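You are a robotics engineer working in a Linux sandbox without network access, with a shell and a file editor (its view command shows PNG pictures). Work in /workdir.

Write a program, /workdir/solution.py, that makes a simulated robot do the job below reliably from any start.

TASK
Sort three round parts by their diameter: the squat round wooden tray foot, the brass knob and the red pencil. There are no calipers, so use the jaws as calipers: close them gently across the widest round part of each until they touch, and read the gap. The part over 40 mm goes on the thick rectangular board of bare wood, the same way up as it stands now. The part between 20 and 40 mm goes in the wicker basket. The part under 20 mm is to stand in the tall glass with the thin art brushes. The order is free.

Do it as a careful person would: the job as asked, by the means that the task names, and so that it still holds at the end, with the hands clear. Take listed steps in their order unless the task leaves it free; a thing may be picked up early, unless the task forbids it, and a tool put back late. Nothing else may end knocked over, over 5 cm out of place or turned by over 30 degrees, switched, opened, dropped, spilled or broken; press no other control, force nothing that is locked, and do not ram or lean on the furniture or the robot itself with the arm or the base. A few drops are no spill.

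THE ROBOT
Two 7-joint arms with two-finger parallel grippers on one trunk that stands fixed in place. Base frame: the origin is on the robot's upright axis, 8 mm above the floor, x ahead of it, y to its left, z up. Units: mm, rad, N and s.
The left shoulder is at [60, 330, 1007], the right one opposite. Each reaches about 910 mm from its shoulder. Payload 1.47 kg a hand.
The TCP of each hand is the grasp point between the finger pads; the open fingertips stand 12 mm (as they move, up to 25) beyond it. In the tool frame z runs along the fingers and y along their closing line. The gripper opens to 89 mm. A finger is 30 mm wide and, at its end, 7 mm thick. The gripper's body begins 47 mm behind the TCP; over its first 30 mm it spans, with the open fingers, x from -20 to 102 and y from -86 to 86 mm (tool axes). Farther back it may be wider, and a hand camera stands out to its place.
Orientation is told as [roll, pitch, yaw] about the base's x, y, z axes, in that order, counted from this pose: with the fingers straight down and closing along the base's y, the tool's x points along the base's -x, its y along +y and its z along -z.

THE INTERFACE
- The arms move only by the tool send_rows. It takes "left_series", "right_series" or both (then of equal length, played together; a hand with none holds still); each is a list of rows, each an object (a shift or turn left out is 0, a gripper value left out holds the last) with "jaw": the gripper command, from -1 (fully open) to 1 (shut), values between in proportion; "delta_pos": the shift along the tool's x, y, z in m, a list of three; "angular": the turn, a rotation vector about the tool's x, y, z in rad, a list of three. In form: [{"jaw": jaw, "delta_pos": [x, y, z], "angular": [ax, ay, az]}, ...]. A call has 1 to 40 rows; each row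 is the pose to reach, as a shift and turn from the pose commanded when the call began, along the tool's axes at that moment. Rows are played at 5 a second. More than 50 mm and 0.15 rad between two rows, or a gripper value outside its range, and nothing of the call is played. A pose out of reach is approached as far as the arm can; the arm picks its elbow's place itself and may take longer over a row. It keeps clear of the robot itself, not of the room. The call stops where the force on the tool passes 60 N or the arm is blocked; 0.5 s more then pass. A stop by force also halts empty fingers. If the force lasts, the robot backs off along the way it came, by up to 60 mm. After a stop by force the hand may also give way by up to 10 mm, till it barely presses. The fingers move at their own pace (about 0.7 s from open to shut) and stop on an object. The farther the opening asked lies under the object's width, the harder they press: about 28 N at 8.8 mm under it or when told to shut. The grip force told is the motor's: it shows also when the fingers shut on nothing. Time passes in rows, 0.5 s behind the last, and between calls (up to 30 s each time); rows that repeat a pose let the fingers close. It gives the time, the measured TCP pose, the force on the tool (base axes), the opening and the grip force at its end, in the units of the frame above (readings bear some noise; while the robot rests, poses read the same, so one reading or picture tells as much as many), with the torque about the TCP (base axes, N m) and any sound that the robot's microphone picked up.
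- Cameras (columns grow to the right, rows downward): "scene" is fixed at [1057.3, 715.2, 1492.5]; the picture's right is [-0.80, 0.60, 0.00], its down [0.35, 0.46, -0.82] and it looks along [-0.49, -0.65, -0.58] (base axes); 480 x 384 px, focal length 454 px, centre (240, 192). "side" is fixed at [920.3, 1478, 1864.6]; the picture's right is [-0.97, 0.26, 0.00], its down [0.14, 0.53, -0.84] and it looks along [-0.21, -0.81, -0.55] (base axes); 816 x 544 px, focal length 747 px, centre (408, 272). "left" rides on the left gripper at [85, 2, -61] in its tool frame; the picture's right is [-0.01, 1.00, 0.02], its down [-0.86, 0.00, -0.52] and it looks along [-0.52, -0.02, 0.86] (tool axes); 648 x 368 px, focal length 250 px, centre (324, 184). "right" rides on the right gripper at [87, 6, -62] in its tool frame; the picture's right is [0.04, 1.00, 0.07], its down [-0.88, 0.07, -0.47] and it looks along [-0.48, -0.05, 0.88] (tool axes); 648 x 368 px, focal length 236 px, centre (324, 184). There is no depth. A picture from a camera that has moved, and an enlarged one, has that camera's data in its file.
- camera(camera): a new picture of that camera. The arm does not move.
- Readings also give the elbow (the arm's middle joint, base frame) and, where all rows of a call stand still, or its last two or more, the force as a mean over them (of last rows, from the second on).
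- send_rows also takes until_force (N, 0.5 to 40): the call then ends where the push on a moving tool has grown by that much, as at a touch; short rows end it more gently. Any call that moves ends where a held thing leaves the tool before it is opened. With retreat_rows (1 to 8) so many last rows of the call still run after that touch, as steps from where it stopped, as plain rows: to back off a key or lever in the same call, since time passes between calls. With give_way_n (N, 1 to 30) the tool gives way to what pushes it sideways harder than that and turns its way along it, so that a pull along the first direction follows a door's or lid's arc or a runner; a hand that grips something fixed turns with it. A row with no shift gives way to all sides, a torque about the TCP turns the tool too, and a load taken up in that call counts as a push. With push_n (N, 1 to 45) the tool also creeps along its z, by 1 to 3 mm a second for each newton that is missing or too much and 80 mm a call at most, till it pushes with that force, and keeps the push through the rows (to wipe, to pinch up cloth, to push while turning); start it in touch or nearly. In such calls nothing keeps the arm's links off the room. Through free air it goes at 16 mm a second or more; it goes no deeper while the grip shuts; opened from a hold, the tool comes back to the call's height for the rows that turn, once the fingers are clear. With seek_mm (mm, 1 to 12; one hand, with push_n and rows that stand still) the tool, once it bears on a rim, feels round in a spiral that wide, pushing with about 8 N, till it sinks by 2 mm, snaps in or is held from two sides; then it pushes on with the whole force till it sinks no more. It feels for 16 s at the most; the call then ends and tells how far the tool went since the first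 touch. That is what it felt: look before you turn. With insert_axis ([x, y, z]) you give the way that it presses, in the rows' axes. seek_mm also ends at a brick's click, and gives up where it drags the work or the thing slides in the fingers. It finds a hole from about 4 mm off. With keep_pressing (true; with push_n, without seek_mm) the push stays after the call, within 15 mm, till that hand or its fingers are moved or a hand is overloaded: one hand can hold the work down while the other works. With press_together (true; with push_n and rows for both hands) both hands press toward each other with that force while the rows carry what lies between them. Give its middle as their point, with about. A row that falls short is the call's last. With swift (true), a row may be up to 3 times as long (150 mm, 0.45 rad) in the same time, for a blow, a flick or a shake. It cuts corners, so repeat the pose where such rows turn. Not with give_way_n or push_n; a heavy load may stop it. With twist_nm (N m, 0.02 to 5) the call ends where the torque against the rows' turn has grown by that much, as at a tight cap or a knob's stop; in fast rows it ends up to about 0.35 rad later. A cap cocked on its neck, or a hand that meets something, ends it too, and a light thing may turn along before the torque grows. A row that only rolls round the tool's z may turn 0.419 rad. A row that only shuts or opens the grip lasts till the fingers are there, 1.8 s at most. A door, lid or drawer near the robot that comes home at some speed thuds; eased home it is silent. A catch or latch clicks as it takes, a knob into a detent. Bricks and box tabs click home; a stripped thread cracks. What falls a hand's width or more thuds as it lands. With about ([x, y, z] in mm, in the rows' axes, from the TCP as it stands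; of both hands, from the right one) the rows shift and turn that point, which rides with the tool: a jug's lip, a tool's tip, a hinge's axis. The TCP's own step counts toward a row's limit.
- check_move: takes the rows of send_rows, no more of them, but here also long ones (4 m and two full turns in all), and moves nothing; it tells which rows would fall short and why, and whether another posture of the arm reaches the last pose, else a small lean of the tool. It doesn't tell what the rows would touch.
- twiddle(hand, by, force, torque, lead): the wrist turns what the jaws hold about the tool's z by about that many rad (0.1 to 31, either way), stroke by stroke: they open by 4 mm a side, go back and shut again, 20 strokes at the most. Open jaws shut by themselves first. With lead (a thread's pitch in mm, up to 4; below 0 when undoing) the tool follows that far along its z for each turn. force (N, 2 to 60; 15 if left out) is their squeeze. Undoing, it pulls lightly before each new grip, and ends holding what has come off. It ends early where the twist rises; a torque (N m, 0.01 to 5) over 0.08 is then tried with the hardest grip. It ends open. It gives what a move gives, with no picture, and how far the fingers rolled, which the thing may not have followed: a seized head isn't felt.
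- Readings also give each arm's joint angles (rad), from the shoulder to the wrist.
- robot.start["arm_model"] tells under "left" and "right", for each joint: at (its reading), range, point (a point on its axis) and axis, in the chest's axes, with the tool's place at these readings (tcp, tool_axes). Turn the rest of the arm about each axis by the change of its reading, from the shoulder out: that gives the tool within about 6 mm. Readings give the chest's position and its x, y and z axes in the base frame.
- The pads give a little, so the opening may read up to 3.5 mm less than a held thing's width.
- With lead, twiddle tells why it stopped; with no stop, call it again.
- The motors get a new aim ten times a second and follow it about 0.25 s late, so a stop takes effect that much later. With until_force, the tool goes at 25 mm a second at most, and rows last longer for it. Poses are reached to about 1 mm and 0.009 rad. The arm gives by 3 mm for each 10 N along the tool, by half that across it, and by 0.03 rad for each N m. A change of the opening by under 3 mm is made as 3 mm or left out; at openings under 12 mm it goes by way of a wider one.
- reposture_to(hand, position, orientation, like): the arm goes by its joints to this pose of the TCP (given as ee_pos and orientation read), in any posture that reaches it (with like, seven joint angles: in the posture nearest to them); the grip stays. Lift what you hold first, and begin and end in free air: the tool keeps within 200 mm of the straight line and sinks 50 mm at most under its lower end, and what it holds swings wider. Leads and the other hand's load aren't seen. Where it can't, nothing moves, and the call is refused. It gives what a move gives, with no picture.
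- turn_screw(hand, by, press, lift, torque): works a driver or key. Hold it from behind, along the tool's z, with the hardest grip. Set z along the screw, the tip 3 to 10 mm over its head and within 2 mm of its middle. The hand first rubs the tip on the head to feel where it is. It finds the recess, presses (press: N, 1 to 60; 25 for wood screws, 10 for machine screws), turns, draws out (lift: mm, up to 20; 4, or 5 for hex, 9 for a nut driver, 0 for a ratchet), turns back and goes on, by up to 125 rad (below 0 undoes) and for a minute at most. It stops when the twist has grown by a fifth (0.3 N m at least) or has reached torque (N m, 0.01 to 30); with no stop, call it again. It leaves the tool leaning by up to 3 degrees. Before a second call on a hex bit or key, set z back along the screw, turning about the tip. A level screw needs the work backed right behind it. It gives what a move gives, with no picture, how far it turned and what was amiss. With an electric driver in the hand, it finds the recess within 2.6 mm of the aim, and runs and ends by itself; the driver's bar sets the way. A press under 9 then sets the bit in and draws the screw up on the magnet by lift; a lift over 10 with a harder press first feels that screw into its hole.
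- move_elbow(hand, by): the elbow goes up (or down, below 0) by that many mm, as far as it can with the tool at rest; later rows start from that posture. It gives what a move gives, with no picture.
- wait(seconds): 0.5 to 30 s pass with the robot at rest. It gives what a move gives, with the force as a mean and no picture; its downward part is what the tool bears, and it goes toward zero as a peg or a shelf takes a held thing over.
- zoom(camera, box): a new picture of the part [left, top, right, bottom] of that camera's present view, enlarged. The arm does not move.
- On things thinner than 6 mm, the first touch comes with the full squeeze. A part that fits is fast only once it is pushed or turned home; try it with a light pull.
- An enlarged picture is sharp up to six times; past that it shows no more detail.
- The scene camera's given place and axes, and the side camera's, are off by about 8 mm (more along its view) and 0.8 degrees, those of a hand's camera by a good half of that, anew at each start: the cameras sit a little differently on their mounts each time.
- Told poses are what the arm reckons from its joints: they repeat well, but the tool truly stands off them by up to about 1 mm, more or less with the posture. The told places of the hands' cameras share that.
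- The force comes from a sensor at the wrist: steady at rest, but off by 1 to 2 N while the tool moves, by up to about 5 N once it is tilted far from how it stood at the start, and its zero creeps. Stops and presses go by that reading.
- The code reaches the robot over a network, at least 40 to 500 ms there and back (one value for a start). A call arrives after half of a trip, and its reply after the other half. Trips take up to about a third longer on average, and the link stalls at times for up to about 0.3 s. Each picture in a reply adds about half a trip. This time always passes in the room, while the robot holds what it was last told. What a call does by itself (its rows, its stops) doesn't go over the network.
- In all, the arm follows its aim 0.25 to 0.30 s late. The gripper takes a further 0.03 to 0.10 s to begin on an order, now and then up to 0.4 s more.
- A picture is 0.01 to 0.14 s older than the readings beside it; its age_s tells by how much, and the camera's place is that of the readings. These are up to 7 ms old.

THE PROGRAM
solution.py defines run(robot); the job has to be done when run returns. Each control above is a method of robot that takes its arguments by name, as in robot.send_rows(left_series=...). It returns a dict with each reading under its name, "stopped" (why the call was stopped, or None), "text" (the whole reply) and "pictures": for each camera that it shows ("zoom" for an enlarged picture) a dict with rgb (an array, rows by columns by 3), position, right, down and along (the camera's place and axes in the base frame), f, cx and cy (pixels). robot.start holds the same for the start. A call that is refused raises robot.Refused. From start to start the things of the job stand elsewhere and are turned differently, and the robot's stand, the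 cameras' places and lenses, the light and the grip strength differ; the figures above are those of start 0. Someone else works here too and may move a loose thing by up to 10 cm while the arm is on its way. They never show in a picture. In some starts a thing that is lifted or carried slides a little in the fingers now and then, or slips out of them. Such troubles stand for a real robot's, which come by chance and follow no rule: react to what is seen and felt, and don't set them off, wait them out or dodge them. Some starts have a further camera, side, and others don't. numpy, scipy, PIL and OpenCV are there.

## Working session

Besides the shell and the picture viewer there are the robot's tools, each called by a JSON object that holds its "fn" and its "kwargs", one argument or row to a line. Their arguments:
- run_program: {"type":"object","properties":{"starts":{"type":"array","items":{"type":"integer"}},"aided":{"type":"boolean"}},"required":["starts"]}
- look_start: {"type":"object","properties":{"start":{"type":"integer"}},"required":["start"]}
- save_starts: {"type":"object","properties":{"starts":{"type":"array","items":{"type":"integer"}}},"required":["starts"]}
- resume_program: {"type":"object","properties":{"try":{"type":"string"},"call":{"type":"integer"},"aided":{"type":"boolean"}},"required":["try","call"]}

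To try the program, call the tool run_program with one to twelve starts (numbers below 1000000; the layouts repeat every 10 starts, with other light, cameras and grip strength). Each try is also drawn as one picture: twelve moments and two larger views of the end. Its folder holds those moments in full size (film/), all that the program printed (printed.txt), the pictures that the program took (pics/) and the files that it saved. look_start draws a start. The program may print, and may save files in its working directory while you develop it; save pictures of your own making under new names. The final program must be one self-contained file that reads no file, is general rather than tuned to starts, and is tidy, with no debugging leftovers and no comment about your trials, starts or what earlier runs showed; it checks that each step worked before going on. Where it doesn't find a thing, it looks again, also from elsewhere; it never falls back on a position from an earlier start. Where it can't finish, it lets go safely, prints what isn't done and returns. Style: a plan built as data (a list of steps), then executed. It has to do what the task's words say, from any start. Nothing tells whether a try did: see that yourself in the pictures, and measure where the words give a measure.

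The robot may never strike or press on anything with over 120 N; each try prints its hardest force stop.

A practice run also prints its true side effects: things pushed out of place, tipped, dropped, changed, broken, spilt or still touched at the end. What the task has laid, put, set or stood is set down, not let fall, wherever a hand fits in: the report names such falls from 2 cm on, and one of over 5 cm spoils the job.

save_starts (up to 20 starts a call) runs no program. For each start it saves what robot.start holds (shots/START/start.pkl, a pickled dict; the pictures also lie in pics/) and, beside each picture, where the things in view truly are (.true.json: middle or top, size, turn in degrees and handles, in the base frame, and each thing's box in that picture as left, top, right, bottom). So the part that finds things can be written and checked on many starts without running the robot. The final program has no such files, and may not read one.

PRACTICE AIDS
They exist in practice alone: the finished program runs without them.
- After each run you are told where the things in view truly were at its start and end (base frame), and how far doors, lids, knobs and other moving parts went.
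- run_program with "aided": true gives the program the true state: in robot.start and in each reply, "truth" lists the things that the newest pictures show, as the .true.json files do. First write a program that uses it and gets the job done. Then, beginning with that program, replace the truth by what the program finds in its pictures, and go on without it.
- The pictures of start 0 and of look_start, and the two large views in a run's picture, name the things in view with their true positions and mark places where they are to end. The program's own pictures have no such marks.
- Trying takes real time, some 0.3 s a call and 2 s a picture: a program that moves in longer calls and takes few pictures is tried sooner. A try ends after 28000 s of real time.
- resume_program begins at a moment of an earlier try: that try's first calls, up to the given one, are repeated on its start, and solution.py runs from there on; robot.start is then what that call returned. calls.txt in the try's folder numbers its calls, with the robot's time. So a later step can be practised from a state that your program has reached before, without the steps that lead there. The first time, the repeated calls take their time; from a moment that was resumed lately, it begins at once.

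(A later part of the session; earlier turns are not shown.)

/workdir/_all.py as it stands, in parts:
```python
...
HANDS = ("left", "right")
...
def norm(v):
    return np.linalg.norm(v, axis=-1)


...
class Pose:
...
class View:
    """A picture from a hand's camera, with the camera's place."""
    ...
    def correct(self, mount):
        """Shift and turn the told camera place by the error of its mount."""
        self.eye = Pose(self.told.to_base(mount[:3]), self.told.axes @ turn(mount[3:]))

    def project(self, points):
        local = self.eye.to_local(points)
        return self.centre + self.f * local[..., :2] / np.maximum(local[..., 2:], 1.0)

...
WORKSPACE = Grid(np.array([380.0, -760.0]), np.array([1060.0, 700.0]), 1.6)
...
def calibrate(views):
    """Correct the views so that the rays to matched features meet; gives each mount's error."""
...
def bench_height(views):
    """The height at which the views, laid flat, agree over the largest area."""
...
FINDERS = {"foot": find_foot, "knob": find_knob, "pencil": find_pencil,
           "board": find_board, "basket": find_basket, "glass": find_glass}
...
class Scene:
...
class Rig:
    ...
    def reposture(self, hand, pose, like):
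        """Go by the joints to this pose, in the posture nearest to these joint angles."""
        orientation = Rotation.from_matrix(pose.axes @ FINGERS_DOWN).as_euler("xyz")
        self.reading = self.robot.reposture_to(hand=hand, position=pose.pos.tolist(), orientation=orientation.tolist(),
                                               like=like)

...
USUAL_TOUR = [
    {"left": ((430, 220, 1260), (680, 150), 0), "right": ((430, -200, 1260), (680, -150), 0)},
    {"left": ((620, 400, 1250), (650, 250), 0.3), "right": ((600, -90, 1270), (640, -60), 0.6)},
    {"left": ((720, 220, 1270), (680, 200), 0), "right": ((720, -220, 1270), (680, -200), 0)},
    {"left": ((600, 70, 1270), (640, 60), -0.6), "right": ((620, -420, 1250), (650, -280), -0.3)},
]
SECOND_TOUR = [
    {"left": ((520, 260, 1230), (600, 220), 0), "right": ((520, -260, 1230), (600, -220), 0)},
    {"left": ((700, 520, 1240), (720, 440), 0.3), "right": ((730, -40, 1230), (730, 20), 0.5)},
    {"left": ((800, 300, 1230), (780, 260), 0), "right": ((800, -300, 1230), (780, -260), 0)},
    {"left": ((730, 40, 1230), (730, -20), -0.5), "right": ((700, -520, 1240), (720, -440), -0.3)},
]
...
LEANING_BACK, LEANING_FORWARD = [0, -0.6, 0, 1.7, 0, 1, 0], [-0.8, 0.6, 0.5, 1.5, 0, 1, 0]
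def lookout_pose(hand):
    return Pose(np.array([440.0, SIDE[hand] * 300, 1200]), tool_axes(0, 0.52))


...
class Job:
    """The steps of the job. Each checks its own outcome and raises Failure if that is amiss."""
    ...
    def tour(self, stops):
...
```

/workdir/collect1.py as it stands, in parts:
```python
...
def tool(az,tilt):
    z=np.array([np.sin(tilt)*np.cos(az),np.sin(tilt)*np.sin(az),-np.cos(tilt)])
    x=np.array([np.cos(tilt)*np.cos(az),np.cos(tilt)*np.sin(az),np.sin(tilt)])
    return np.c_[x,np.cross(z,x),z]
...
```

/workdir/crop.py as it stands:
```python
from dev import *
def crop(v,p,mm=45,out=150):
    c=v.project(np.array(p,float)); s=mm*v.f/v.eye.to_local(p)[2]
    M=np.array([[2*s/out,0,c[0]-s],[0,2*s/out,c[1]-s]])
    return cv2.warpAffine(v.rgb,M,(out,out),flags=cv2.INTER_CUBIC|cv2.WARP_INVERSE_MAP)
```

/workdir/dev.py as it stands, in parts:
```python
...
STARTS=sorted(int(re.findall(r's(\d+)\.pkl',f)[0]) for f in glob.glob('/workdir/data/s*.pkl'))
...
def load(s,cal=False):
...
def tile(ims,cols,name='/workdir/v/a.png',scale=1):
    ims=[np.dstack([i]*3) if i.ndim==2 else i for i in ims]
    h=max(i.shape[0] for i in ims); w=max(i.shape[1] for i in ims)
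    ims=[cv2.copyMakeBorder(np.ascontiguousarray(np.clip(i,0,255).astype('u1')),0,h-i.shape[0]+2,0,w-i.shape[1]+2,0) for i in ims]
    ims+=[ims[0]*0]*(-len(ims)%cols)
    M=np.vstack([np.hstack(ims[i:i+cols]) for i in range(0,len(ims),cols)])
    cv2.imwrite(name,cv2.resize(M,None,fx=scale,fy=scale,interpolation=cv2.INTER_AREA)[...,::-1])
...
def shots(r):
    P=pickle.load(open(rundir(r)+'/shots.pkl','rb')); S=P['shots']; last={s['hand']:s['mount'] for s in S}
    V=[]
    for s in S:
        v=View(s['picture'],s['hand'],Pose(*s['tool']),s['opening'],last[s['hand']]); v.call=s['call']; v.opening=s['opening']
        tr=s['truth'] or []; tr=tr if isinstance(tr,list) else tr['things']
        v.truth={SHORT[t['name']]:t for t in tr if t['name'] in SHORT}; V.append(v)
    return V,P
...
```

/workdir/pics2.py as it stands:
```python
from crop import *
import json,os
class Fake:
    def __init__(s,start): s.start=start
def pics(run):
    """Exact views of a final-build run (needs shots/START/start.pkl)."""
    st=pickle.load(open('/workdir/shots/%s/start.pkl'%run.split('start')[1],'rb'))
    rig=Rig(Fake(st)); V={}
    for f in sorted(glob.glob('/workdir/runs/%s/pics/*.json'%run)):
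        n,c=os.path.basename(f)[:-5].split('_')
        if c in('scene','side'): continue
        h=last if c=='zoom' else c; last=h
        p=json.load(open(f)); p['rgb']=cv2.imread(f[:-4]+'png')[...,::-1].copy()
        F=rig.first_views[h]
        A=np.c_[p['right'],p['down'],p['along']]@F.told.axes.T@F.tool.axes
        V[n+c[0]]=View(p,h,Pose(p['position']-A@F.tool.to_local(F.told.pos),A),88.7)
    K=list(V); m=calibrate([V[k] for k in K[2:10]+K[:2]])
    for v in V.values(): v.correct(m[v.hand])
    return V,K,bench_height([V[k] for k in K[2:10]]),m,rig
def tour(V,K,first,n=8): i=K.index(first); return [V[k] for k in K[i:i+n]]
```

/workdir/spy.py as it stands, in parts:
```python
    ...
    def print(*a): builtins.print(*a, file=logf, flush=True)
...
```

```bash
cd /workdir && cat > t31.py <<'E'
from pics2 import *
from multiprocessing import Pool
def f(a):
    s,n=a
    V,K,z,m,rig=pics('021_start%d'%s); out=[]
    i=2
    while i<len(K):
        v=V[K[i]]
        if norm(v.told.pos-(430,220,1260))<5:
            sc=Scene(z); vs=[V[k] for k in K[i:i+8]]
            t=FINDERS[n](vs,WORKSPACE,z); out.append(f"{K[i]} survey {t and t.pos.round(1)} {t and round(t.yaw,2)}"); i+=8
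        else:
            out.append(f"{K[i]} look tcp {v.tool.pos.round()}"); i+=1
    return f"{s} {n}\n  "+"\n  ".join(out)
with Pool(5) as p:
    for r in p.map(f,[(13171,'pencil'),(14272,'knob'),(17575,'foot'),(18676,'foot'),(21979,'foot')]): print("\n".join(r.split("\n")[:13]))
E
python t31.py
```

```text
13171 pencil
  005l survey [705.7 142.  797. ] -1.49
  027l look tcp [552.  32. 908.]
  054l look tcp [795.  24. 860.]
  067l survey [705.7 142.5 797. ] -1.49
  088r look tcp [578.  87. 907.]
  114r look tcp [ 613. -417.  966.]
  126l survey [705.6 142.6 797. ] -1.49
  144l look tcp [701. 212. 906.]
  165l survey [683.2  72.  797. ] -1.51
  182l look tcp [679. 151. 905.]
  200l look tcp [ 613. -136. 1153.]
  202r look tcp [ 594. -499. 1221.]
14272 knob
  005l survey [522.6  75.2 792. ] 0.0
  028r look tcp [517. -85. 902.]
  054r look tcp [762.  66. 858.]
  067l survey [524.3  73.9 792. ] 0.0
  087r look tcp [524.  73. 902.]
  120l survey [515.9  -0.6 792. ] 0.0
  139l look tcp [646. 227. 901.]
  156l look tcp [ 617.  123. 1153.]
  158r look tcp [ 605. -472. 1248.]
  159z look tcp [ 605. -472. 1248.]
  172l survey [516.1  -1.  792. ] 0.0
  192r look tcp [519.  -2. 900.]
17575 foot
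  005l survey [524.9  41.1 789. ] 0.0
  025l look tcp [523.  41. 900.]
  065l survey [542.  -19.7 789. ] 0.0
  086r look tcp [535. 139. 899.]
  119l survey [541.9 -19.9 789. ] 0.0
  139r look tcp [539. 268. 900.]
  163l survey [542.  -19.7 789. ] 0.0
  180l look tcp [541. -18. 898.]
  210l look tcp [770.  81. 852.]
  221l survey [765.5  78.5 789. ] 0.0
  238r look tcp [614.  36. 896.]
  246l survey [765.7  78.8 789. ] 0.0
18676 foot
  005l survey [592.4 183.9 788. ] 0.0
  027l look tcp [591. 183. 899.]
  068l survey [643.  136.3 788. ] 0.0
  090l look tcp [674.  85. 899.]
  124l survey [643.1 136.5 788. ] 0.0
  141l look tcp [687. 336. 897.]
  158l look tcp [ 565.   79. 1136.]
  160r look tcp [ 590. -501. 1227.]
  161z look tcp [ 590. -501. 1227.]
  174l survey [643.1 136.5 788. ] 0.0
  192l look tcp [644. 137. 899.]
  209l look tcp [821.  89. 852.]
21979 foot
  005l survey [734.8  50.6 787. ] 0.0
  026l look tcp [727.  51. 897.]
  069l survey [724.2 118.7 787. ] 0.0
  088r look tcp [670. 143. 896.]
  108r look tcp [ 633. -459.  955.]
  121l survey [724.  118.7 787. ] 0.0
  139l look tcp [610. 263. 897.]
  167l look tcp [ 668.  -76. 1143.]
  169r look tcp [ 616. -487. 1226.]
  170z look tcp [ 616. -487. 1226.]
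  183l survey [724.4 118.8 787. ] 0.0
  200l look tcp [723. 119. 899.]
```

```bash
cd /workdir && cat > t32.py <<'E'
from pics2 import *
ims=[]
for s,k,a,b in [(13171,'144l',(705.6,142.6,801),(683,72,801)),(14272,'087r',(524.3,73.9,810),(516,-1,810)),(17575,'025l',(524.9,41.1,805),(542,-20,805)),(18676,'027l',(592.4,183.9,804),(643,136,804)),(21979,'026l',(734.8,50.6,803),(724,119,803))]:
    V,K,z,m,rig=pics('021_start%d'%s); v=V[k]; im=v.rgb.copy()
    for p,c in ((a,(0,255,0)),(b,(0,0,255))): cv2.drawMarker(im,tuple(v.project(np.array(p)).astype(int).tolist()),c,0,14,1)
    ims.append(im)
tile(ims,2)
E
python t32.py
```

```text
(no output)
```

View /workdir/v/a.png

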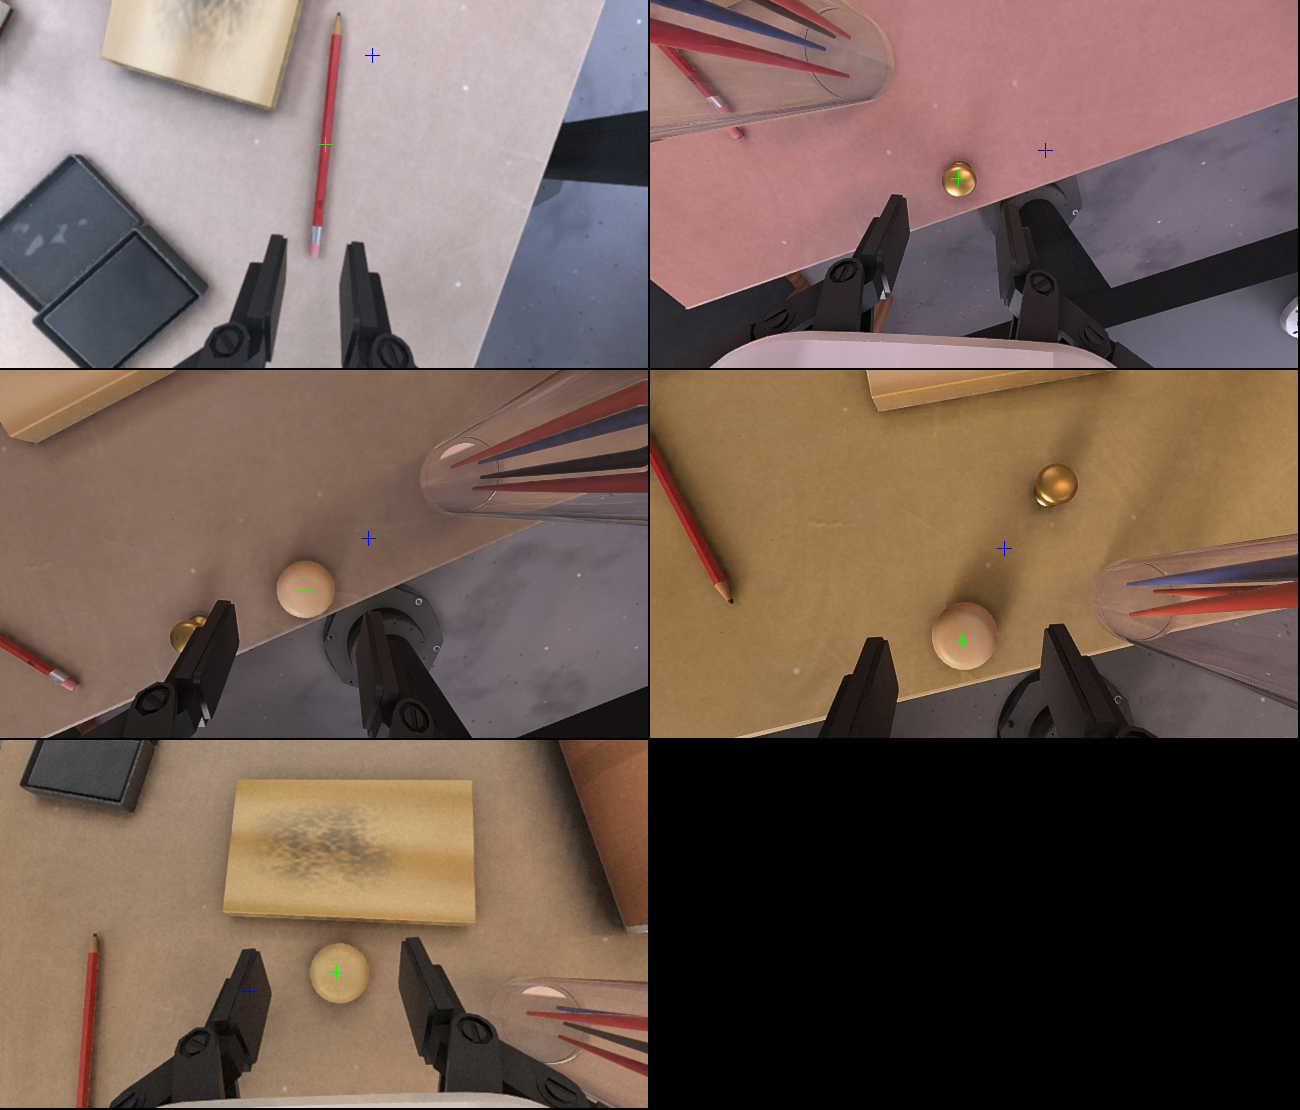

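```bash
cd /workdir && ls; ls data | head -100 | tr '\n' ' '; cat mk.py; cat spy.py | head -90; nproc
```

```text
_all.py
collect1.py
crop.py
data
dev.py
dev_common.py
ed.py
exp1.py
exp2.py
exp3.py
exp4.py
fails.txt
keep_final1.py
keep_final2.py
lg.sh
mk.py
o1
o2
o_foot15373.png
pics
pics.py
pics2.py
runs
shots
show.py
solution.py
spy.py
src
st.sh
start0
sv.py
t10.py
t11.py
t12.py
t13.py
t14.py
t15.py
t16.py
t17.py
t18.py
t19.py
t2.py
t20.py
t21.py
t22.py
t23.py
t24.py
t25.py
t26.py
t27.py
t3.py
t30.py
t31.py
t32.py
t4.py
t5.py
t6.py
t7.py
t8.py
t9.py
t_cal.py
tr.py
v
cal0.pkl cal1.pkl cal10.pkl cal11.pkl cal12.pkl cal13.pkl cal14.pkl cal15.pkl cal16.pkl cal17.pkl cal18.pkl cal19.pkl cal2.pkl cal20.pkl cal22.pkl cal25.pkl cal28.pkl cal3.pkl cal4.pkl cal5.pkl cal6.pkl cal7.pkl cal8.pkl cal9.pkl s0.pkl s1.pkl s10.pkl s11.pkl s12.pkl s13.pkl s14.pkl s15.pkl s16.pkl s17.pkl s18.pkl s19.pkl s2.pkl s20.pkl s22.pkl s25.pkl s28.pkl s3.pkl s4.pkl s5.pkl s6.pkl s7.pkl s8.pkl s9.pkl import glob,sys
s=''.join(open(f).read() for f in sorted(glob.glob('/workdir/src/*.py')))
for a in sys.argv[1:]:
    if a.endswith('.py'): s+=open(a).read()
if 'final' not in sys.argv:
    s+=open('/workdir/spy.py').read().replace('__INJECT__',repr(sys.argv[1:]))
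else:
    s=''.join(l for l in s.splitlines(True) if not l.strip().startswith('dbg(')).rstrip()+'\n'
open('/workdir/solution.py','w').write(s); compile(s,'s','exec'); print(s.count('\n'),'lines')


_run = run
INJECT = __INJECT__


def run(robot):
    import pickle, traceback, builtins, zlib, time
    np.set_printoptions(precision=1, suppress=True, linewidth=200)
    shots = []
    logf = open('log.txt', 'w')
    def print(*a): builtins.print(*a, file=logf, flush=True)
    def both(*a):
        print(*a)
        s = " ".join(map(str, a))
        if not s.startswith("The "): builtins.print(s.replace("Trouble at step ", "").split("; the comm")[0])
    globals()['print'] = both; globals()['dbg'] = print
    rng = np.random.default_rng()
    _init = View.__init__

    def init(self, picture, hand, tool, opening, mount=np.zeros(6)):
        _init(self, picture, hand, tool, opening, mount)
        shots.append(dict(picture=dict(picture), hand=hand, tool=(tool.pos, tool.axes), opening=opening, mount=mount, truth=Spy.truth, call=Spy.n, step=Spy.step))
        print("    view", len(shots) - 1, hand)
    View.__init__ = init

    def wrapstep(step):
        f = getattr(Job, step)
        def g(self, *a):
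            Spy.step = (step, *a); Spy.job = self; t0 = time.process_time()
            print("STEP", step, *a)
            try:
                return f(self, *a)
            except Exception as e:
                if not isinstance(e, Failure): print(traceback.format_exc()); builtins.print("EXC")
                raise
            finally:
                if step == "survey":
                    print("  cpu %.0f z %.0f" % (time.process_time() - t0, self.scene.z), *["\n  %s %s r%.1f h%.1f L%.0f y%.0f s%.2f" % (n, t.pos, t.radius, t.height, t.length, np.degrees(t.yaw), t.score) for n, t in self.scene.things.items()])
                    Spy.scenes.append((len(shots), self.scene.z, {n: vars(t).copy() for n, t in self.scene.things.items()}))
                if step == "approach" and self.errand:
                    print("  cpu %.0f" % (time.process_time() - t0), self.hand, self.errand.target.name, "cost %.2f tilt %.0f" % (self.errand.cost, np.degrees(self.grip.tilt)))
                if step == "lift" and self.errand:
                    Spy.grips.append((len(shots), self.grip.spine.copy(), self.grip.tilt, vars(self.grip.part).copy()))
        g.__name__ = step
        setattr(Job, step, g)
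        return g
    for group in ("HANDLING", "CHECKING"): globals()[group] = tuple(wrapstep(f.__name__) for f in globals()[group])
    wrapstep("put_aside"); wrapstep("give_up")

    class Spy:
        n = 0
        truth = step = job = None
        texts, scenes, grips, done = [], [], [], set()
        start, Refused = robot.start, robot.Refused

        def __getattr__(self, name):
            def call(**k):
                Spy.n += 1
                key = Spy.job and Spy.job.errand and Spy.job.hand + "_series"
                if name == "send_rows" and Spy.step and Spy.step[0] == "carry" and Spy.step[1] in INJECT and Spy.step[1] not in Spy.done and len(k.get(key, [])) > 6:
                    Spy.done.add(Spy.step[1])
                    rows = k[key]; at = int(rng.uniform(0.25, 1) * (len(rows) - 2)); rows = [dict(r) for r in rows[:at + 3]]
                    rows[at]["jaw"] = 1 - 2 * (Spy.job.rig.opening(Spy.job.hand) + 8) / 88.7
                    robot.send_rows(**{key: rows}); Spy.n += 1
                    r = dict(robot.send_rows(**{key: [{"jaw": 1}] * 2}), stopped="INJECTED slip: the held thing left the tool")
                else:
                    r = getattr(robot, name)(**k)
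                if name == "check_move":
                    if "every row" not in r["text"]: print("   ", Spy.n, "check", r["text"][:300])
                elif name in ("camera", "zoom"):
                    Spy.truth = r.get("truth")
                else:
                    for h in HANDS:
                        if h + "_series" in k or k.get("hand") == h or name == "wait":
                            print("   ", Spy.n, name[:4], h[0], len(k.get(h + "_series", [])), "t%.0f" % r["time"], np.array(r[h + "_ee_pos"]), "F", np.array(r[h + "_ft_force"]), "w", r[h + "_width"], "g", r[h + "_gripper_force"], "q", np.array(r[h + "_joint angles"]), r["stopped"] or "", *[l for l in r["text"].splitlines() if "sound" in l or "heard" in l])
                    Spy.texts.append((Spy.n, r["text"]))
                return r
            return call
    try:
        _run(Spy())
    except Exception:
        both(traceback.format_exc()[-500:])
    pickle.dump(dict(shots=shots, texts=Spy.texts, start=robot.start, scenes=Spy.scenes, grips=Spy.grips), open("shots.pkl", "wb"))
2
```

```bash
cd /workdir && cat > exp5.py <<'E'


def run(robot):
    job = Job(robot)
    for hand in HANDS:
        job.rig.reposture(hand, lookout_pose(hand), LEANING_BACK)
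    job.tour(USUAL_TOUR); job.tour(SECOND_TOUR)
E
python mk.py exp5.py; cat t12.py | head -40; df -h /workdir | tail -1
```

```text
1625 lines
from crop import *
def surveys(r):
    V,P=shots(r); out=[]
    for n,z,th in P['scenes']:
        i=n
        while P['shots'][i-1]['step']==P['shots'][n-1]['step'] and P['shots'][i-1]['step'] and n-i<16: i-=1
        vs=V[i:i+8]; tr={}
        for v in V[:n]: tr.update(v.truth)
        out.append((vs,Scene(z,{k:Thing(**t) for k,t in th.items()}),tr))
    return out
if __name__=='__main__':
    ims=[]
    for r in sys.argv[1:]:
        vs,sc,tr=surveys(r)[-1]
        ims+=[crop(v,sc.things['glass'].top-25*UP,75,170) for v in vs]
    tile(ims,8)
/dev/vda        252G  8.7G   73G  11% /
```

{"fn": "run_program", "kwargs": {
  "starts": [100,101,102,103,104,105,106,107,108,109,113,123],
  "aided": true
}}

```text
start 100: the program ran to its end; ended at 32 s after 26 calls; force stops 0; side effects: none; picture: runs/023_start100/film.png
truly, at the start (base frame, mm): wooden tray foot middle [629.0, 223.0, 795.0], turned -133.0 degrees; sample board middle [802.0, 234.0, 791.0], turned -86.0 degrees; spare drawer knob middle [560.0, 122.0, 796.0], turned -33.0 degrees; wicker basket middle [708.0, -203.0, 830.0], turned -176.0 degrees; pencil middle [547.0, 388.0, 786.0], turned 94.0 degrees; tall glass middle [669.0, 144.0, 853.0], turned -107.0 degrees; art brush middle [669.0, 124.0, 902.0], turned -89.0 degrees; art brush middle [680.0, 127.0, 902.0], turned -57.0 degrees; art brush middle [686.0, 152.0, 900.0], turned -13.0 degrees; art brush middle [690.0, 140.0, 902.0], turned -10.0 degrees
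truly, at the end (base frame, mm): wooden tray foot middle [629.0, 223.0, 795.0], turned -133.0 degrees; sample board middle [802.0, 234.0, 791.0], turned -86.0 degrees; spare drawer knob middle [560.0, 122.0, 796.0], turned -33.0 degrees; wicker basket middle [708.0, -203.0, 830.0], turned -176.0 degrees; pencil middle [547.0, 388.0, 786.0], turned 94.0 degrees; tall glass middle [669.0, 144.0, 853.0], turned -107.0 degrees; art brush middle [669.0, 124.0, 902.0], turned -89.0 degrees; art brush middle [680.0, 127.0, 902.0], turned -57.0 degrees; art brush middle [690.0, 140.0, 902.0], turned -10.0 degrees; art brush middle [686.0, 152.0, 900.0], turned -13.0 degrees; tube cap middle [766.0, -4.0, 813.0], turned 107.0 degrees

start 101: the program ran to its end; ended at 26 s after 26 calls; force stops 0; side effects: none; picture: runs/023_start101/film.png
truly, at the start (base frame, mm): wooden tray foot middle [552.0, 27.0, 810.0], turned -101.0 degrees; sample board middle [799.0, 21.0, 806.0], turned -96.0 degrees; spare drawer knob middle [577.0, 86.0, 811.0], turned -139.0 degrees; wicker basket middle [611.0, -417.0, 846.0], turned -88.0 degrees; pencil middle [706.0, 141.0, 801.0], turned -85.0 degrees; tall glass middle [602.0, -166.0, 876.0], turned 145.0 degrees; art brush middle [580.0, -171.0, 930.0], turned -165.0 degrees; art brush middle [581.0, -159.0, 930.0], turned 163.0 degrees; art brush middle [591.0, -186.0, 930.0], turned -116.0 degrees; art brush middle [604.0, -186.0, 928.0], turned -121.0 degrees
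truly, at the end (base frame, mm): wooden tray foot middle [552.0, 27.0, 810.0], turned -101.0 degrees; sample board middle [799.0, 21.0, 806.0], turned -96.0 degrees; spare drawer knob middle [577.0, 86.0, 811.0], turned -139.0 degrees; wicker basket middle [611.0, -417.0, 846.0], turned -88.0 degrees; pencil middle [706.0, 141.0, 801.0], turned -85.0 degrees; tall glass middle [602.0, -166.0, 876.0], turned 145.0 degrees; art brush middle [581.0, -159.0, 930.0], turned 163.0 degrees; art brush middle [580.0, -171.0, 930.0], turned -165.0 degrees; art brush middle [604.0, -186.0, 928.0], turned -121.0 degrees; art brush middle [591.0, -186.0, 930.0], turned -116.0 degrees; tube cap middle [722.0, -207.0, 828.0], turned 97.0 degrees; rubber stamp middle [968.0, 111.0, 835.0], turned -112.0 degrees; ink pad middle [866.0, 271.0, 805.0], turned -128.0 degrees

start 102: the program ran to its end; ended at 27 s after 26 calls; force stops 0; side effects: none; picture: runs/023_start102/film.png
truly, at the start (base frame, mm): wooden tray foot middle [516.0, -83.0, 804.0], turned -105.0 degrees; sample board middle [762.0, 69.0, 800.0], turned -94.0 degrees; spare drawer knob middle [523.0, 74.0, 805.0], turned -40.0 degrees; wicker basket middle [580.0, -378.0, 838.0], turned -82.0 degrees; pencil middle [725.0, 226.0, 795.0], turned -1.0 degrees; tall glass middle [642.0, 107.0, 871.0], turned -68.0 degrees
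truly, at the end (base frame, mm): wooden tray foot middle [516.0, -83.0, 804.0], turned -105.0 degrees; sample board middle [762.0, 69.0, 800.0], turned -94.0 degrees; spare drawer knob middle [523.0, 74.0, 805.0], turned -40.0 degrees; wicker basket middle [580.0, -378.0, 838.0], turned -82.0 degrees; pencil middle [725.0, 226.0, 795.0], turned -1.0 degrees; tall glass middle [642.0, 107.0, 871.0], turned -68.0 degrees; art brush middle [656.0, 90.0, 926.0], turned -50.0 degrees; art brush middle [664.0, 100.0, 926.0], turned -18.0 degrees; art brush middle [662.0, 119.0, 926.0], turned 30.0 degrees; art brush middle [651.0, 126.0, 924.0], turned 26.0 degrees; tube cap middle [692.0, -161.0, 822.0], turned 99.0 degrees; rubber stamp middle [933.0, 181.0, 829.0], turned -145.0 degrees
truly, parts that move: dryer speed switch slides from 0 (shut) to 14 (open) mm: 0 at the start, 0 to 0 on the way, 0 at the end

start 103: the program ran to its end; ended at 42 s after 26 calls; force stops 0; side effects: none; picture: runs/023_start103/film.png
truly, at the start (base frame, mm): wooden tray foot middle [558.0, 94.0, 797.0], turned 29.0 degrees; sample board middle [780.0, 102.0, 793.0], turned -89.0 degrees; spare drawer knob middle [642.0, 29.0, 798.0], turned -165.0 degrees; wicker basket middle [677.0, -346.0, 827.0], turned 87.0 degrees; pencil middle [539.0, 326.0, 788.0], turned 109.0 degrees; tall glass middle [659.0, 145.0, 860.0], turned -43.0 degrees; art brush middle [659.0, 165.0, 910.0], turned 51.0 degrees; art brush middle [672.0, 163.0, 912.0], turned 55.0 degrees
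truly, at the end (base frame, mm): wooden tray foot middle [558.0, 94.0, 797.0], turned 29.0 degrees; sample board middle [780.0, 102.0, 793.0], turned -89.0 degrees; spare drawer knob middle [642.0, 29.0, 798.0], turned -165.0 degrees; wicker basket middle [677.0, -346.0, 827.0], turned 87.0 degrees; pencil middle [539.0, 326.0, 788.0], turned 109.0 degrees; tall glass middle [659.0, 145.0, 860.0], turned -43.0 degrees; art brush middle [678.0, 136.0, 912.0], turned -24.0 degrees; art brush middle [681.0, 148.0, 912.0], turned 8.0 degrees; art brush middle [672.0, 163.0, 912.0], turned 55.0 degrees; art brush middle [659.0, 165.0, 910.0], turned 51.0 degrees; tube cap middle [730.0, -134.0, 815.0], turned 104.0 degrees; ink pad middle [816.0, 338.0, 792.0], turned -41.0 degrees

start 104: the program ran to its end; ended at 31 s after 26 calls; force stops 0; side effects: none; picture: runs/023_start104/film.png
truly, at the start (base frame, mm): wooden tray foot middle [543.0, 33.0, 809.0], turned 151.0 degrees; sample board middle [768.0, 221.0, 805.0], turned -84.0 degrees; spare drawer knob middle [570.0, 199.0, 809.0], turned 160.0 degrees; wicker basket middle [695.0, -365.0, 842.0], turned -48.0 degrees; pencil middle [566.0, 325.0, 800.0], turned -14.0 degrees; tall glass middle [652.0, -47.0, 871.0], turned -180.0 degrees; art brush middle [632.0, -54.0, 923.0], turned -161.0 degrees; art brush middle [638.0, -64.0, 923.0], turned -130.0 degrees
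truly, at the end (base frame, mm): wooden tray foot middle [543.0, 33.0, 809.0], turned 151.0 degrees; sample board middle [768.0, 221.0, 805.0], turned -84.0 degrees; spare drawer knob middle [570.0, 199.0, 809.0], turned 160.0 degrees; wicker basket middle [695.0, -365.0, 842.0], turned -48.0 degrees; pencil middle [566.0, 325.0, 800.0], turned -14.0 degrees; tall glass middle [652.0, -47.0, 871.0], turned -180.0 degrees; art brush middle [666.0, -62.0, 921.0], turned -86.0 degrees; art brush middle [632.0, -54.0, 923.0], turned -161.0 degrees; art brush middle [655.0, -69.0, 923.0], turned -83.0 degrees; art brush middle [638.0, -64.0, 923.0], turned -130.0 degrees; tube cap middle [739.0, -18.0, 827.0], turned 109.0 degrees

start 105: the program ran to its end; ended at 28 s after 26 calls; force stops 0; side effects: none; picture: runs/023_start105/film.png
truly, at the start (base frame, mm): wooden tray foot middle [526.0, 41.0, 802.0], turned 6.0 degrees; sample board middle [774.0, 79.0, 798.0], turned -91.0 degrees; spare drawer knob middle [531.0, 141.0, 802.0], turned -166.0 degrees; wicker basket middle [660.0, -320.0, 833.0], turned -91.0 degrees; pencil middle [606.0, 303.0, 793.0], turned 26.0 degrees; tall glass middle [555.0, -105.0, 864.0], turned 174.0 degrees; art brush middle [534.0, -109.0, 915.0], turned -168.0 degrees; art brush middle [539.0, -120.0, 915.0], turned -136.0 degrees; art brush middle [556.0, -127.0, 915.0], turned -88.0 degrees; art brush middle [567.0, -121.0, 913.0], turned -91.0 degrees
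truly, at the end (base frame, mm): wooden tray foot middle [526.0, 41.0, 802.0], turned 6.0 degrees; sample board middle [774.0, 79.0, 798.0], turned -91.0 degrees; spare drawer knob middle [531.0, 141.0, 802.0], turned -166.0 degrees; wicker basket middle [660.0, -320.0, 833.0], turned -91.0 degrees; pencil middle [606.0, 303.0, 793.0], turned 26.0 degrees; tall glass middle [555.0, -105.0, 864.0], turned 174.0 degrees; art brush middle [567.0, -121.0, 913.0], turned -91.0 degrees; art brush middle [556.0, -127.0, 915.0], turned -88.0 degrees; art brush middle [534.0, -109.0, 915.0], turned -168.0 degrees; art brush middle [539.0, -120.0, 915.0], turned -136.0 degrees; tube cap middle [717.0, -155.0, 820.0], turned 102.0 degrees; rubber stamp middle [920.0, 142.0, 827.0], turned -55.0 degrees

start 106: the program ran to its end; ended at 31 s after 26 calls; force stops 0; side effects: none; picture: runs/023_start106/film.png
truly, at the start (base frame, mm): wooden tray foot middle [595.0, 184.0, 800.0], turned 168.0 degrees; sample board middle [828.0, 89.0, 796.0], turned -96.0 degrees; spare drawer knob middle [676.0, 88.0, 800.0], turned 67.0 degrees; wicker basket middle [642.0, -465.0, 836.0], turned 2.0 degrees; pencil middle [758.0, 355.0, 791.0], turned -168.0 degrees; tall glass middle [577.0, 56.0, 865.0], turned -96.0 degrees; art brush middle [581.0, 34.0, 918.0], turned -78.0 degrees; art brush middle [592.0, 39.0, 918.0], turned -46.0 degrees; art brush middle [600.0, 56.0, 918.0], turned 2.0 degrees; art brush middle [593.0, 68.0, 916.0], turned -2.0 degrees
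truly, at the end (base frame, mm): wooden tray foot middle [595.0, 184.0, 800.0], turned 168.0 degrees; sample board middle [828.0, 89.0, 796.0], turned -96.0 degrees; spare drawer knob middle [676.0, 88.0, 800.0], turned 67.0 degrees; wicker basket middle [642.0, -465.0, 836.0], turned 2.0 degrees; pencil middle [758.0, 355.0, 791.0], turned -168.0 degrees; tall glass middle [577.0, 56.0, 865.0], turned -96.0 degrees; art brush middle [600.0, 56.0, 918.0], turned 2.0 degrees; art brush middle [592.0, 39.0, 918.0], turned -46.0 degrees; art brush middle [593.0, 68.0, 916.0], turned -2.0 degrees; art brush middle [581.0, 34.0, 918.0], turned -78.0 degrees; tube cap middle [749.0, -138.0, 818.0], turned 97.0 degrees

start 107: the program ran to its end; ended at 27 s after 26 calls; force stops 0; side effects: none; picture: runs/023_start107/film.png
truly, at the start (base frame, mm): wooden tray foot middle [615.0, 126.0, 793.0], turned -170.0 degrees; sample board middle [761.0, 178.0, 789.0], turned -89.0 degrees; spare drawer knob middle [524.0, 197.0, 795.0], turned -98.0 degrees; wicker basket middle [672.0, -302.0, 823.0], turned -174.0 degrees; pencil middle [659.0, 300.0, 784.0], turned 82.0 degrees; tall glass middle [651.0, -7.0, 857.0], turned 74.0 degrees; art brush middle [633.0, -16.0, 907.0], turned 168.0 degrees; art brush middle [629.0, -4.0, 909.0], turned 171.0 degrees; art brush middle [639.0, 11.0, 909.0], turned 124.0 degrees
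truly, at the end (base frame, mm): wooden tray foot middle [615.0, 126.0, 793.0], turned -170.0 degrees; sample board middle [761.0, 178.0, 789.0], turned -89.0 degrees; spare drawer knob middle [524.0, 197.0, 795.0], turned -98.0 degrees; wicker basket middle [672.0, -302.0, 823.0], turned -174.0 degrees; pencil middle [659.0, 300.0, 784.0], turned 82.0 degrees; tall glass middle [651.0, -7.0, 857.0], turned 74.0 degrees; art brush middle [651.0, 14.0, 909.0], turned 93.0 degrees; art brush middle [639.0, 11.0, 909.0], turned 124.0 degrees; art brush middle [629.0, -4.0, 909.0], turned 171.0 degrees; art brush middle [633.0, -16.0, 907.0], turned 168.0 degrees; tube cap middle [712.0, -58.0, 811.0], turned 104.0 degrees

start 108: the program ran to its end; ended at 26 s after 26 calls; force stops 0; side effects: none; picture: runs/023_start108/film.png
truly, at the start (base frame, mm): wooden tray foot middle [656.0, 49.0, 796.0], turned 103.0 degrees; sample board middle [795.0, 235.0, 792.0], turned 83.0 degrees; spare drawer knob middle [569.0, 182.0, 796.0], turned -57.0 degrees; wicker basket middle [727.0, -367.0, 827.0], turned 91.0 degrees; pencil middle [615.0, 253.0, 787.0], turned -11.0 degrees; tall glass middle [579.0, -40.0, 863.0], turned 70.0 degrees; art brush middle [560.0, -48.0, 917.0], turned 164.0 degrees; art brush middle [556.0, -35.0, 918.0], turned 168.0 degrees; art brush middle [567.0, -20.0, 918.0], turned 121.0 degrees; art brush middle [580.0, -17.0, 919.0], turned 89.0 degrees
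truly, at the end (base frame, mm): wooden tray foot middle [656.0, 49.0, 796.0], turned 103.0 degrees; sample board middle [795.0, 235.0, 792.0], turned 83.0 degrees; spare drawer knob middle [569.0, 182.0, 796.0], turned -57.0 degrees; wicker basket middle [727.0, -367.0, 827.0], turned 91.0 degrees; pencil middle [615.0, 253.0, 787.0], turned -11.0 degrees; tall glass middle [579.0, -40.0, 863.0], turned 70.0 degrees; art brush middle [580.0, -17.0, 919.0], turned 89.0 degrees; art brush middle [567.0, -20.0, 918.0], turned 121.0 degrees; art brush middle [556.0, -35.0, 918.0], turned 168.0 degrees; art brush middle [560.0, -48.0, 917.0], turned 164.0 degrees; tube cap middle [757.0, -85.0, 814.0], turned 103.0 degrees; rubber stamp middle [932.0, 249.0, 821.0], turned -96.0 degrees

start 109: the program ran to its end; ended at 33 s after 26 calls; force stops 0; side effects: none; picture: runs/023_start109/film.png
truly, at the start (base frame, mm): wooden tray foot middle [736.0, 50.0, 798.0], turned -84.0 degrees; sample board middle [838.0, 36.0, 794.0], turned -97.0 degrees; spare drawer knob middle [669.0, 143.0, 799.0], turned -151.0 degrees; wicker basket middle [634.0, -461.0, 830.0], turned -21.0 degrees; pencil middle [688.0, 265.0, 789.0], turned 0.0 degrees; tall glass middle [692.0, -97.0, 865.0], turned -161.0 degrees; art brush middle [674.0, -110.0, 920.0], turned -143.0 degrees; art brush middle [684.0, -118.0, 920.0], turned -111.0 degrees; art brush middle [703.0, -118.0, 920.0], turned -64.0 degrees; art brush middle [711.0, -107.0, 918.0], turned -67.0 degrees
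truly, at the end (base frame, mm): wooden tray foot middle [736.0, 50.0, 798.0], turned -84.0 degrees; sample board middle [838.0, 36.0, 794.0], turned -97.0 degrees; spare drawer knob middle [669.0, 143.0, 799.0], turned -151.0 degrees; wicker basket middle [634.0, -461.0, 830.0], turned -21.0 degrees; pencil middle [688.0, 265.0, 789.0], turned 0.0 degrees; tall glass middle [692.0, -97.0, 865.0], turned -161.0 degrees; art brush middle [711.0, -107.0, 918.0], turned -67.0 degrees; art brush middle [674.0, -110.0, 920.0], turned -143.0 degrees; art brush middle [703.0, -118.0, 920.0], turned -64.0 degrees; art brush middle [684.0, -118.0, 920.0], turned -111.0 degrees; tube cap middle [757.0, -191.0, 816.0], turned 96.0 degrees

start 113: the program ran to its end; ended at 36 s after 26 calls; force stops 0; side effects: none; picture: runs/023_start113/film.png
truly, at the start (base frame, mm): wooden tray foot middle [558.0, 94.0, 797.0], turned 29.0 degrees; sample board middle [780.0, 102.0, 793.0], turned -89.0 degrees; spare drawer knob middle [642.0, 29.0, 798.0], turned -165.0 degrees; wicker basket middle [677.0, -346.0, 827.0], turned 87.0 degrees; pencil middle [539.0, 326.0, 788.0], turned 109.0 degrees; tall glass middle [659.0, 145.0, 860.0], turned -43.0 degrees; art brush middle [659.0, 165.0, 910.0], turned 51.0 degrees; art brush middle [672.0, 163.0, 912.0], turned 55.0 degrees; art brush middle [678.0, 136.0, 912.0], turned -24.0 degrees; art brush middle [681.0, 148.0, 912.0], turned 8.0 degrees
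truly, at the end (base frame, mm): wooden tray foot middle [558.0, 94.0, 797.0], turned 29.0 degrees; sample board middle [780.0, 102.0, 793.0], turned -89.0 degrees; spare drawer knob middle [642.0, 29.0, 798.0], turned -165.0 degrees; wicker basket middle [677.0, -346.0, 827.0], turned 87.0 degrees; pencil middle [539.0, 326.0, 788.0], turned 109.0 degrees; tall glass middle [659.0, 145.0, 860.0], turned -43.0 degrees; art brush middle [678.0, 136.0, 912.0], turned -24.0 degrees; art brush middle [681.0, 148.0, 912.0], turned 8.0 degrees; art brush middle [672.0, 163.0, 912.0], turned 55.0 degrees; art brush middle [659.0, 165.0, 910.0], turned 51.0 degrees; tube cap middle [730.0, -134.0, 815.0], turned 104.0 degrees

start 123: the program ran to its end; ended at 37 s after 26 calls; force stops 0; side effects: none; picture: runs/023_start123/film.png
truly, at the start (base frame, mm): wooden tray foot middle [558.0, 94.0, 797.0], turned 29.0 degrees; sample board middle [780.0, 102.0, 793.0], turned -89.0 degrees; spare drawer knob middle [642.0, 29.0, 798.0], turned -165.0 degrees; wicker basket middle [677.0, -346.0, 827.0], turned 87.0 degrees; pencil middle [539.0, 326.0, 788.0], turned 109.0 degrees; tall glass middle [659.0, 145.0, 860.0], turned -43.0 degrees; art brush middle [659.0, 165.0, 910.0], turned 51.0 degrees; art brush middle [672.0, 163.0, 912.0], turned 55.0 degrees; art brush middle [678.0, 136.0, 912.0], turned -24.0 degrees; art brush middle [681.0, 148.0, 912.0], turned 8.0 degrees
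truly, at the end (base frame, mm): wooden tray foot middle [558.0, 94.0, 797.0], turned 29.0 degrees; sample board middle [780.0, 102.0, 793.0], turned -89.0 degrees; spare drawer knob middle [642.0, 29.0, 798.0], turned -165.0 degrees; wicker basket middle [677.0, -346.0, 827.0], turned 87.0 degrees; pencil middle [539.0, 326.0, 788.0], turned 109.0 degrees; tall glass middle [659.0, 145.0, 860.0], turned -43.0 degrees; art brush middle [678.0, 136.0, 912.0], turned -24.0 degrees; art brush middle [681.0, 148.0, 912.0], turned 8.0 degrees; art brush middle [672.0, 163.0, 912.0], turned 55.0 degrees; art brush middle [659.0, 165.0, 910.0], turned 51.0 degrees; tube cap middle [730.0, -134.0, 815.0], turned 104.0 degrees; ink pad middle [816.0, 338.0, 792.0], turned -41.0 degrees
```

{"fn": "save_starts", "kwargs": {
  "starts": [50,51,52,53,54,55,56,57,58,59,1060,2161,3262,4363,5464,6565,7666,8767,9868,10969]
}}

```text
shots/50: start.pkl, pics/000_scene.true.json, pics/000_right.true.json, pics/000_left.true.json, pics/000_side.true.json
shots/51: start.pkl, pics/000_scene.true.json, pics/000_right.true.json, pics/000_left.true.json, pics/000_side.true.json
shots/52: start.pkl, pics/000_scene.true.json, pics/000_right.true.json, pics/000_left.true.json, pics/000_side.true.json
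shots/53: start.pkl, pics/000_scene.true.json, pics/000_right.true.json, pics/000_left.true.json, pics/000_side.true.json
shots/54: start.pkl, pics/000_scene.true.json, pics/000_right.true.json, pics/000_left.true.json, pics/000_side.true.json
shots/55: start.pkl, pics/000_scene.true.json, pics/000_right.true.json, pics/000_left.true.json, pics/000_side.true.json
shots/56: start.pkl, pics/000_scene.true.json, pics/000_right.true.json, pics/000_left.true.json, pics/000_side.true.json
shots/57: start.pkl, pics/000_scene.true.json, pics/000_right.true.json, pics/000_left.true.json, pics/000_side.true.json
shots/58: start.pkl, pics/000_scene.true.json, pics/000_right.true.json, pics/000_left.true.json, pics/000_side.true.json
shots/59: start.pkl, pics/000_scene.true.json, pics/000_right.true.json, pics/000_left.true.json, pics/000_side.true.json
shots/1060: start.pkl, pics/000_scene.true.json, pics/000_right.true.json, pics/000_left.true.json, pics/000_side.true.json
shots/2161: start.pkl, pics/000_scene.true.json, pics/000_right.true.json, pics/000_left.true.json, pics/000_side.true.json
shots/3262: start.pkl, pics/000_scene.true.json, pics/000_right.true.json, pics/000_left.true.json, pics/000_side.true.json
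shots/4363: start.pkl, pics/000_scene.true.json, pics/000_right.true.json, pics/000_left.true.json, pics/000_side.true.json
shots/5464: start.pkl, pics/000_scene.true.json, pics/000_right.true.json, pics/000_left.true.json, pics/000_side.true.json
shots/6565: start.pkl, pics/000_scene.true.json, pics/000_right.true.json, pics/000_left.true.json, pics/000_side.true.json
shots/7666: start.pkl, pics/000_scene.true.json, pics/000_right.true.json, pics/000_left.true.json, pics/000_side.true.json
shots/8767: start.pkl, pics/000_scene.true.json, pics/000_right.true.json, pics/000_left.true.json, pics/000_side.true.json
shots/9868: start.pkl, pics/000_scene.true.json, pics/000_right.true.json, pics/000_left.true.json, pics/000_side.true.json
shots/10969: start.pkl, pics/000_scene.true.json, pics/000_right.true.json, pics/000_left.true.json, pics/000_side.true.json
```

```bash
cd /workdir && ls runs | sed 's/_start/ /' | awk '{a[$1]=a[$1]" "$2} END{for(k in a) print k, a[k]}' | sort; ls runs/*/shots.pkl | sed 's/_start.*//' | uniq -c; python - <<'E'
from dev import *
V,T=load(3); print(len(V),[v.told.pos.round() for v in V]); print(T['pencil'],T['foot'])
E
```

```text
002  0
003  0 4
004  1 10 11 12 13 2 3 5 6 7 8 9
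005  14 15 16 17 18 19 20 22 25 28
006  0
007  1 10 11 12 2 3 4 5 6 7 8 9
008  13 14 15 16 17 18
009  30 31 32 33 34 35 36 37 38 39
010  10 33 34 35
011  31 34 40 41 42 43 44 45 46 47 48 49
012  34 35 37 38 41 49
013  50 51 52 53 54 55 56 57 58 59
014  51
015  1060 10969 2161 3262 4363 5464 6565 7666 8767 9868
016  2161 6565
017  2161
018  50 51 52 53 54 55 56 57 58 59
019  50 52 53 54 56 57 58 59
020  40 47 50 57
021  12070 13171 14272 15373 16474 17575 18676 19777 20878 21979
023  100 101 102 103 104 105 106 107 108 109 113 123
      1 runs/006
     12 runs/007
      6 runs/008
     10 runs/009
      4 runs/010
     12 runs/011
      6 runs/012
     10 runs/013
      2 runs/016
      1 runs/017
     10 runs/018
      8 runs/019
      4 runs/020
     12 runs/023
10 [array([ 256.,  186., 1279.]), array([ 274., -134., 1312.]), array([ 429.,  220., 1260.]), array([ 430., -200., 1260.]), array([ 620.,  400., 1251.]), array([ 601.,  -90., 1269.]), array([ 720.,  220., 1270.]), array([ 718., -222., 1270.]), array([ 600.,   70., 1270.]), array([ 621., -420., 1251.])]
{'name': 'pencil', 'centre': [539.0, 326.0, 788.0], 'size': [174.0, 8.0, 8.0], 'yaw': 109.0, 'tilt': 0, 'foot_top_z': [784.0, 792.0]} {'name': 'wooden tray foot', 'centre': [558.0, 94.0, 797.0], 'size': [46.0, 46.0, 26.0], 'yaw': 29.0, 'tilt': 0, 'foot_top_z': [784.0, 810.0]}
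```

```bash
cd /workdir && mkdir -p corpus && cat > mkcorpus.py <<'E'
from pics2 import *
from multiprocessing import Pool
def raw(v): return dict(picture=dict(rgb=v.rgb,f=v.f,cx=v.centre[0]+.5,cy=v.centre[1]+.5,position=v.told.pos,right=v.told.axes[:,0],down=v.told.axes[:,1],along=v.told.axes[:,2]),hand=v.hand,tool=(v.tool.pos,v.tool.axes))
src={s:None for s in STARTS}
for r in sorted(os.listdir('runs')):
    s=int(r.split('start')[1])
    if s not in src and (os.path.exists(f'runs/{r}/shots.pkl') or os.path.exists(f'shots/{s}/start.pkl')): src[s]=r
def f(s):
    r=src[s]
    if os.path.exists(f'corpus/{s}.pkl'): return
    if r is None: V=load(s)[0]
    elif os.path.exists(f'runs/{r}/shots.pkl'): V=shots(r)[0][:18]
    else: V=list(pics(r)[0].values())[:18]
    if len(V)<18 or norm(V[10].told.pos-(520,260,1230))>5: V=V[:10]
    for v in V: v.correct(np.zeros(6))
    m=calibrate(V[2:10]+V[:2]); z=bench_height(V[2:10])
    pickle.dump(dict(views=[raw(v) for v in V[2:]],m=m,z=z),open(f'corpus/{s}.pkl','wb'))
with Pool(2) as p: p.map(f,list(src),1)
print(len(src))
E
cat > corp.py <<'E'
from crop import *
import os
from multiprocessing import Pool
cv2.setNumThreads(1)
ALL=sorted(int(f[:-4]) for f in os.listdir('/workdir/corpus'))
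TRUTH={s:load(s)[1] for s in range(10)}
def get(s):
    P=pickle.load(open(f'/workdir/corpus/{s}.pkl','rb'))
    V=[View(v['picture'],v['hand'],Pose(*v['tool']),88.7,P['m'][v['hand']]) for v in P['views']]
    return V,P['z'],TRUTH[s%10]
def pmap(f,L):
    with Pool(2) as p: return p.map(f,L,1)
E
export OMP_NUM_THREADS=1 OPENBLAS_NUM_THREADS=1; time python mkcorpus.py
```

```text
86
real	4m49.822s
user	9m15.428s
sys	0m9.563s
```

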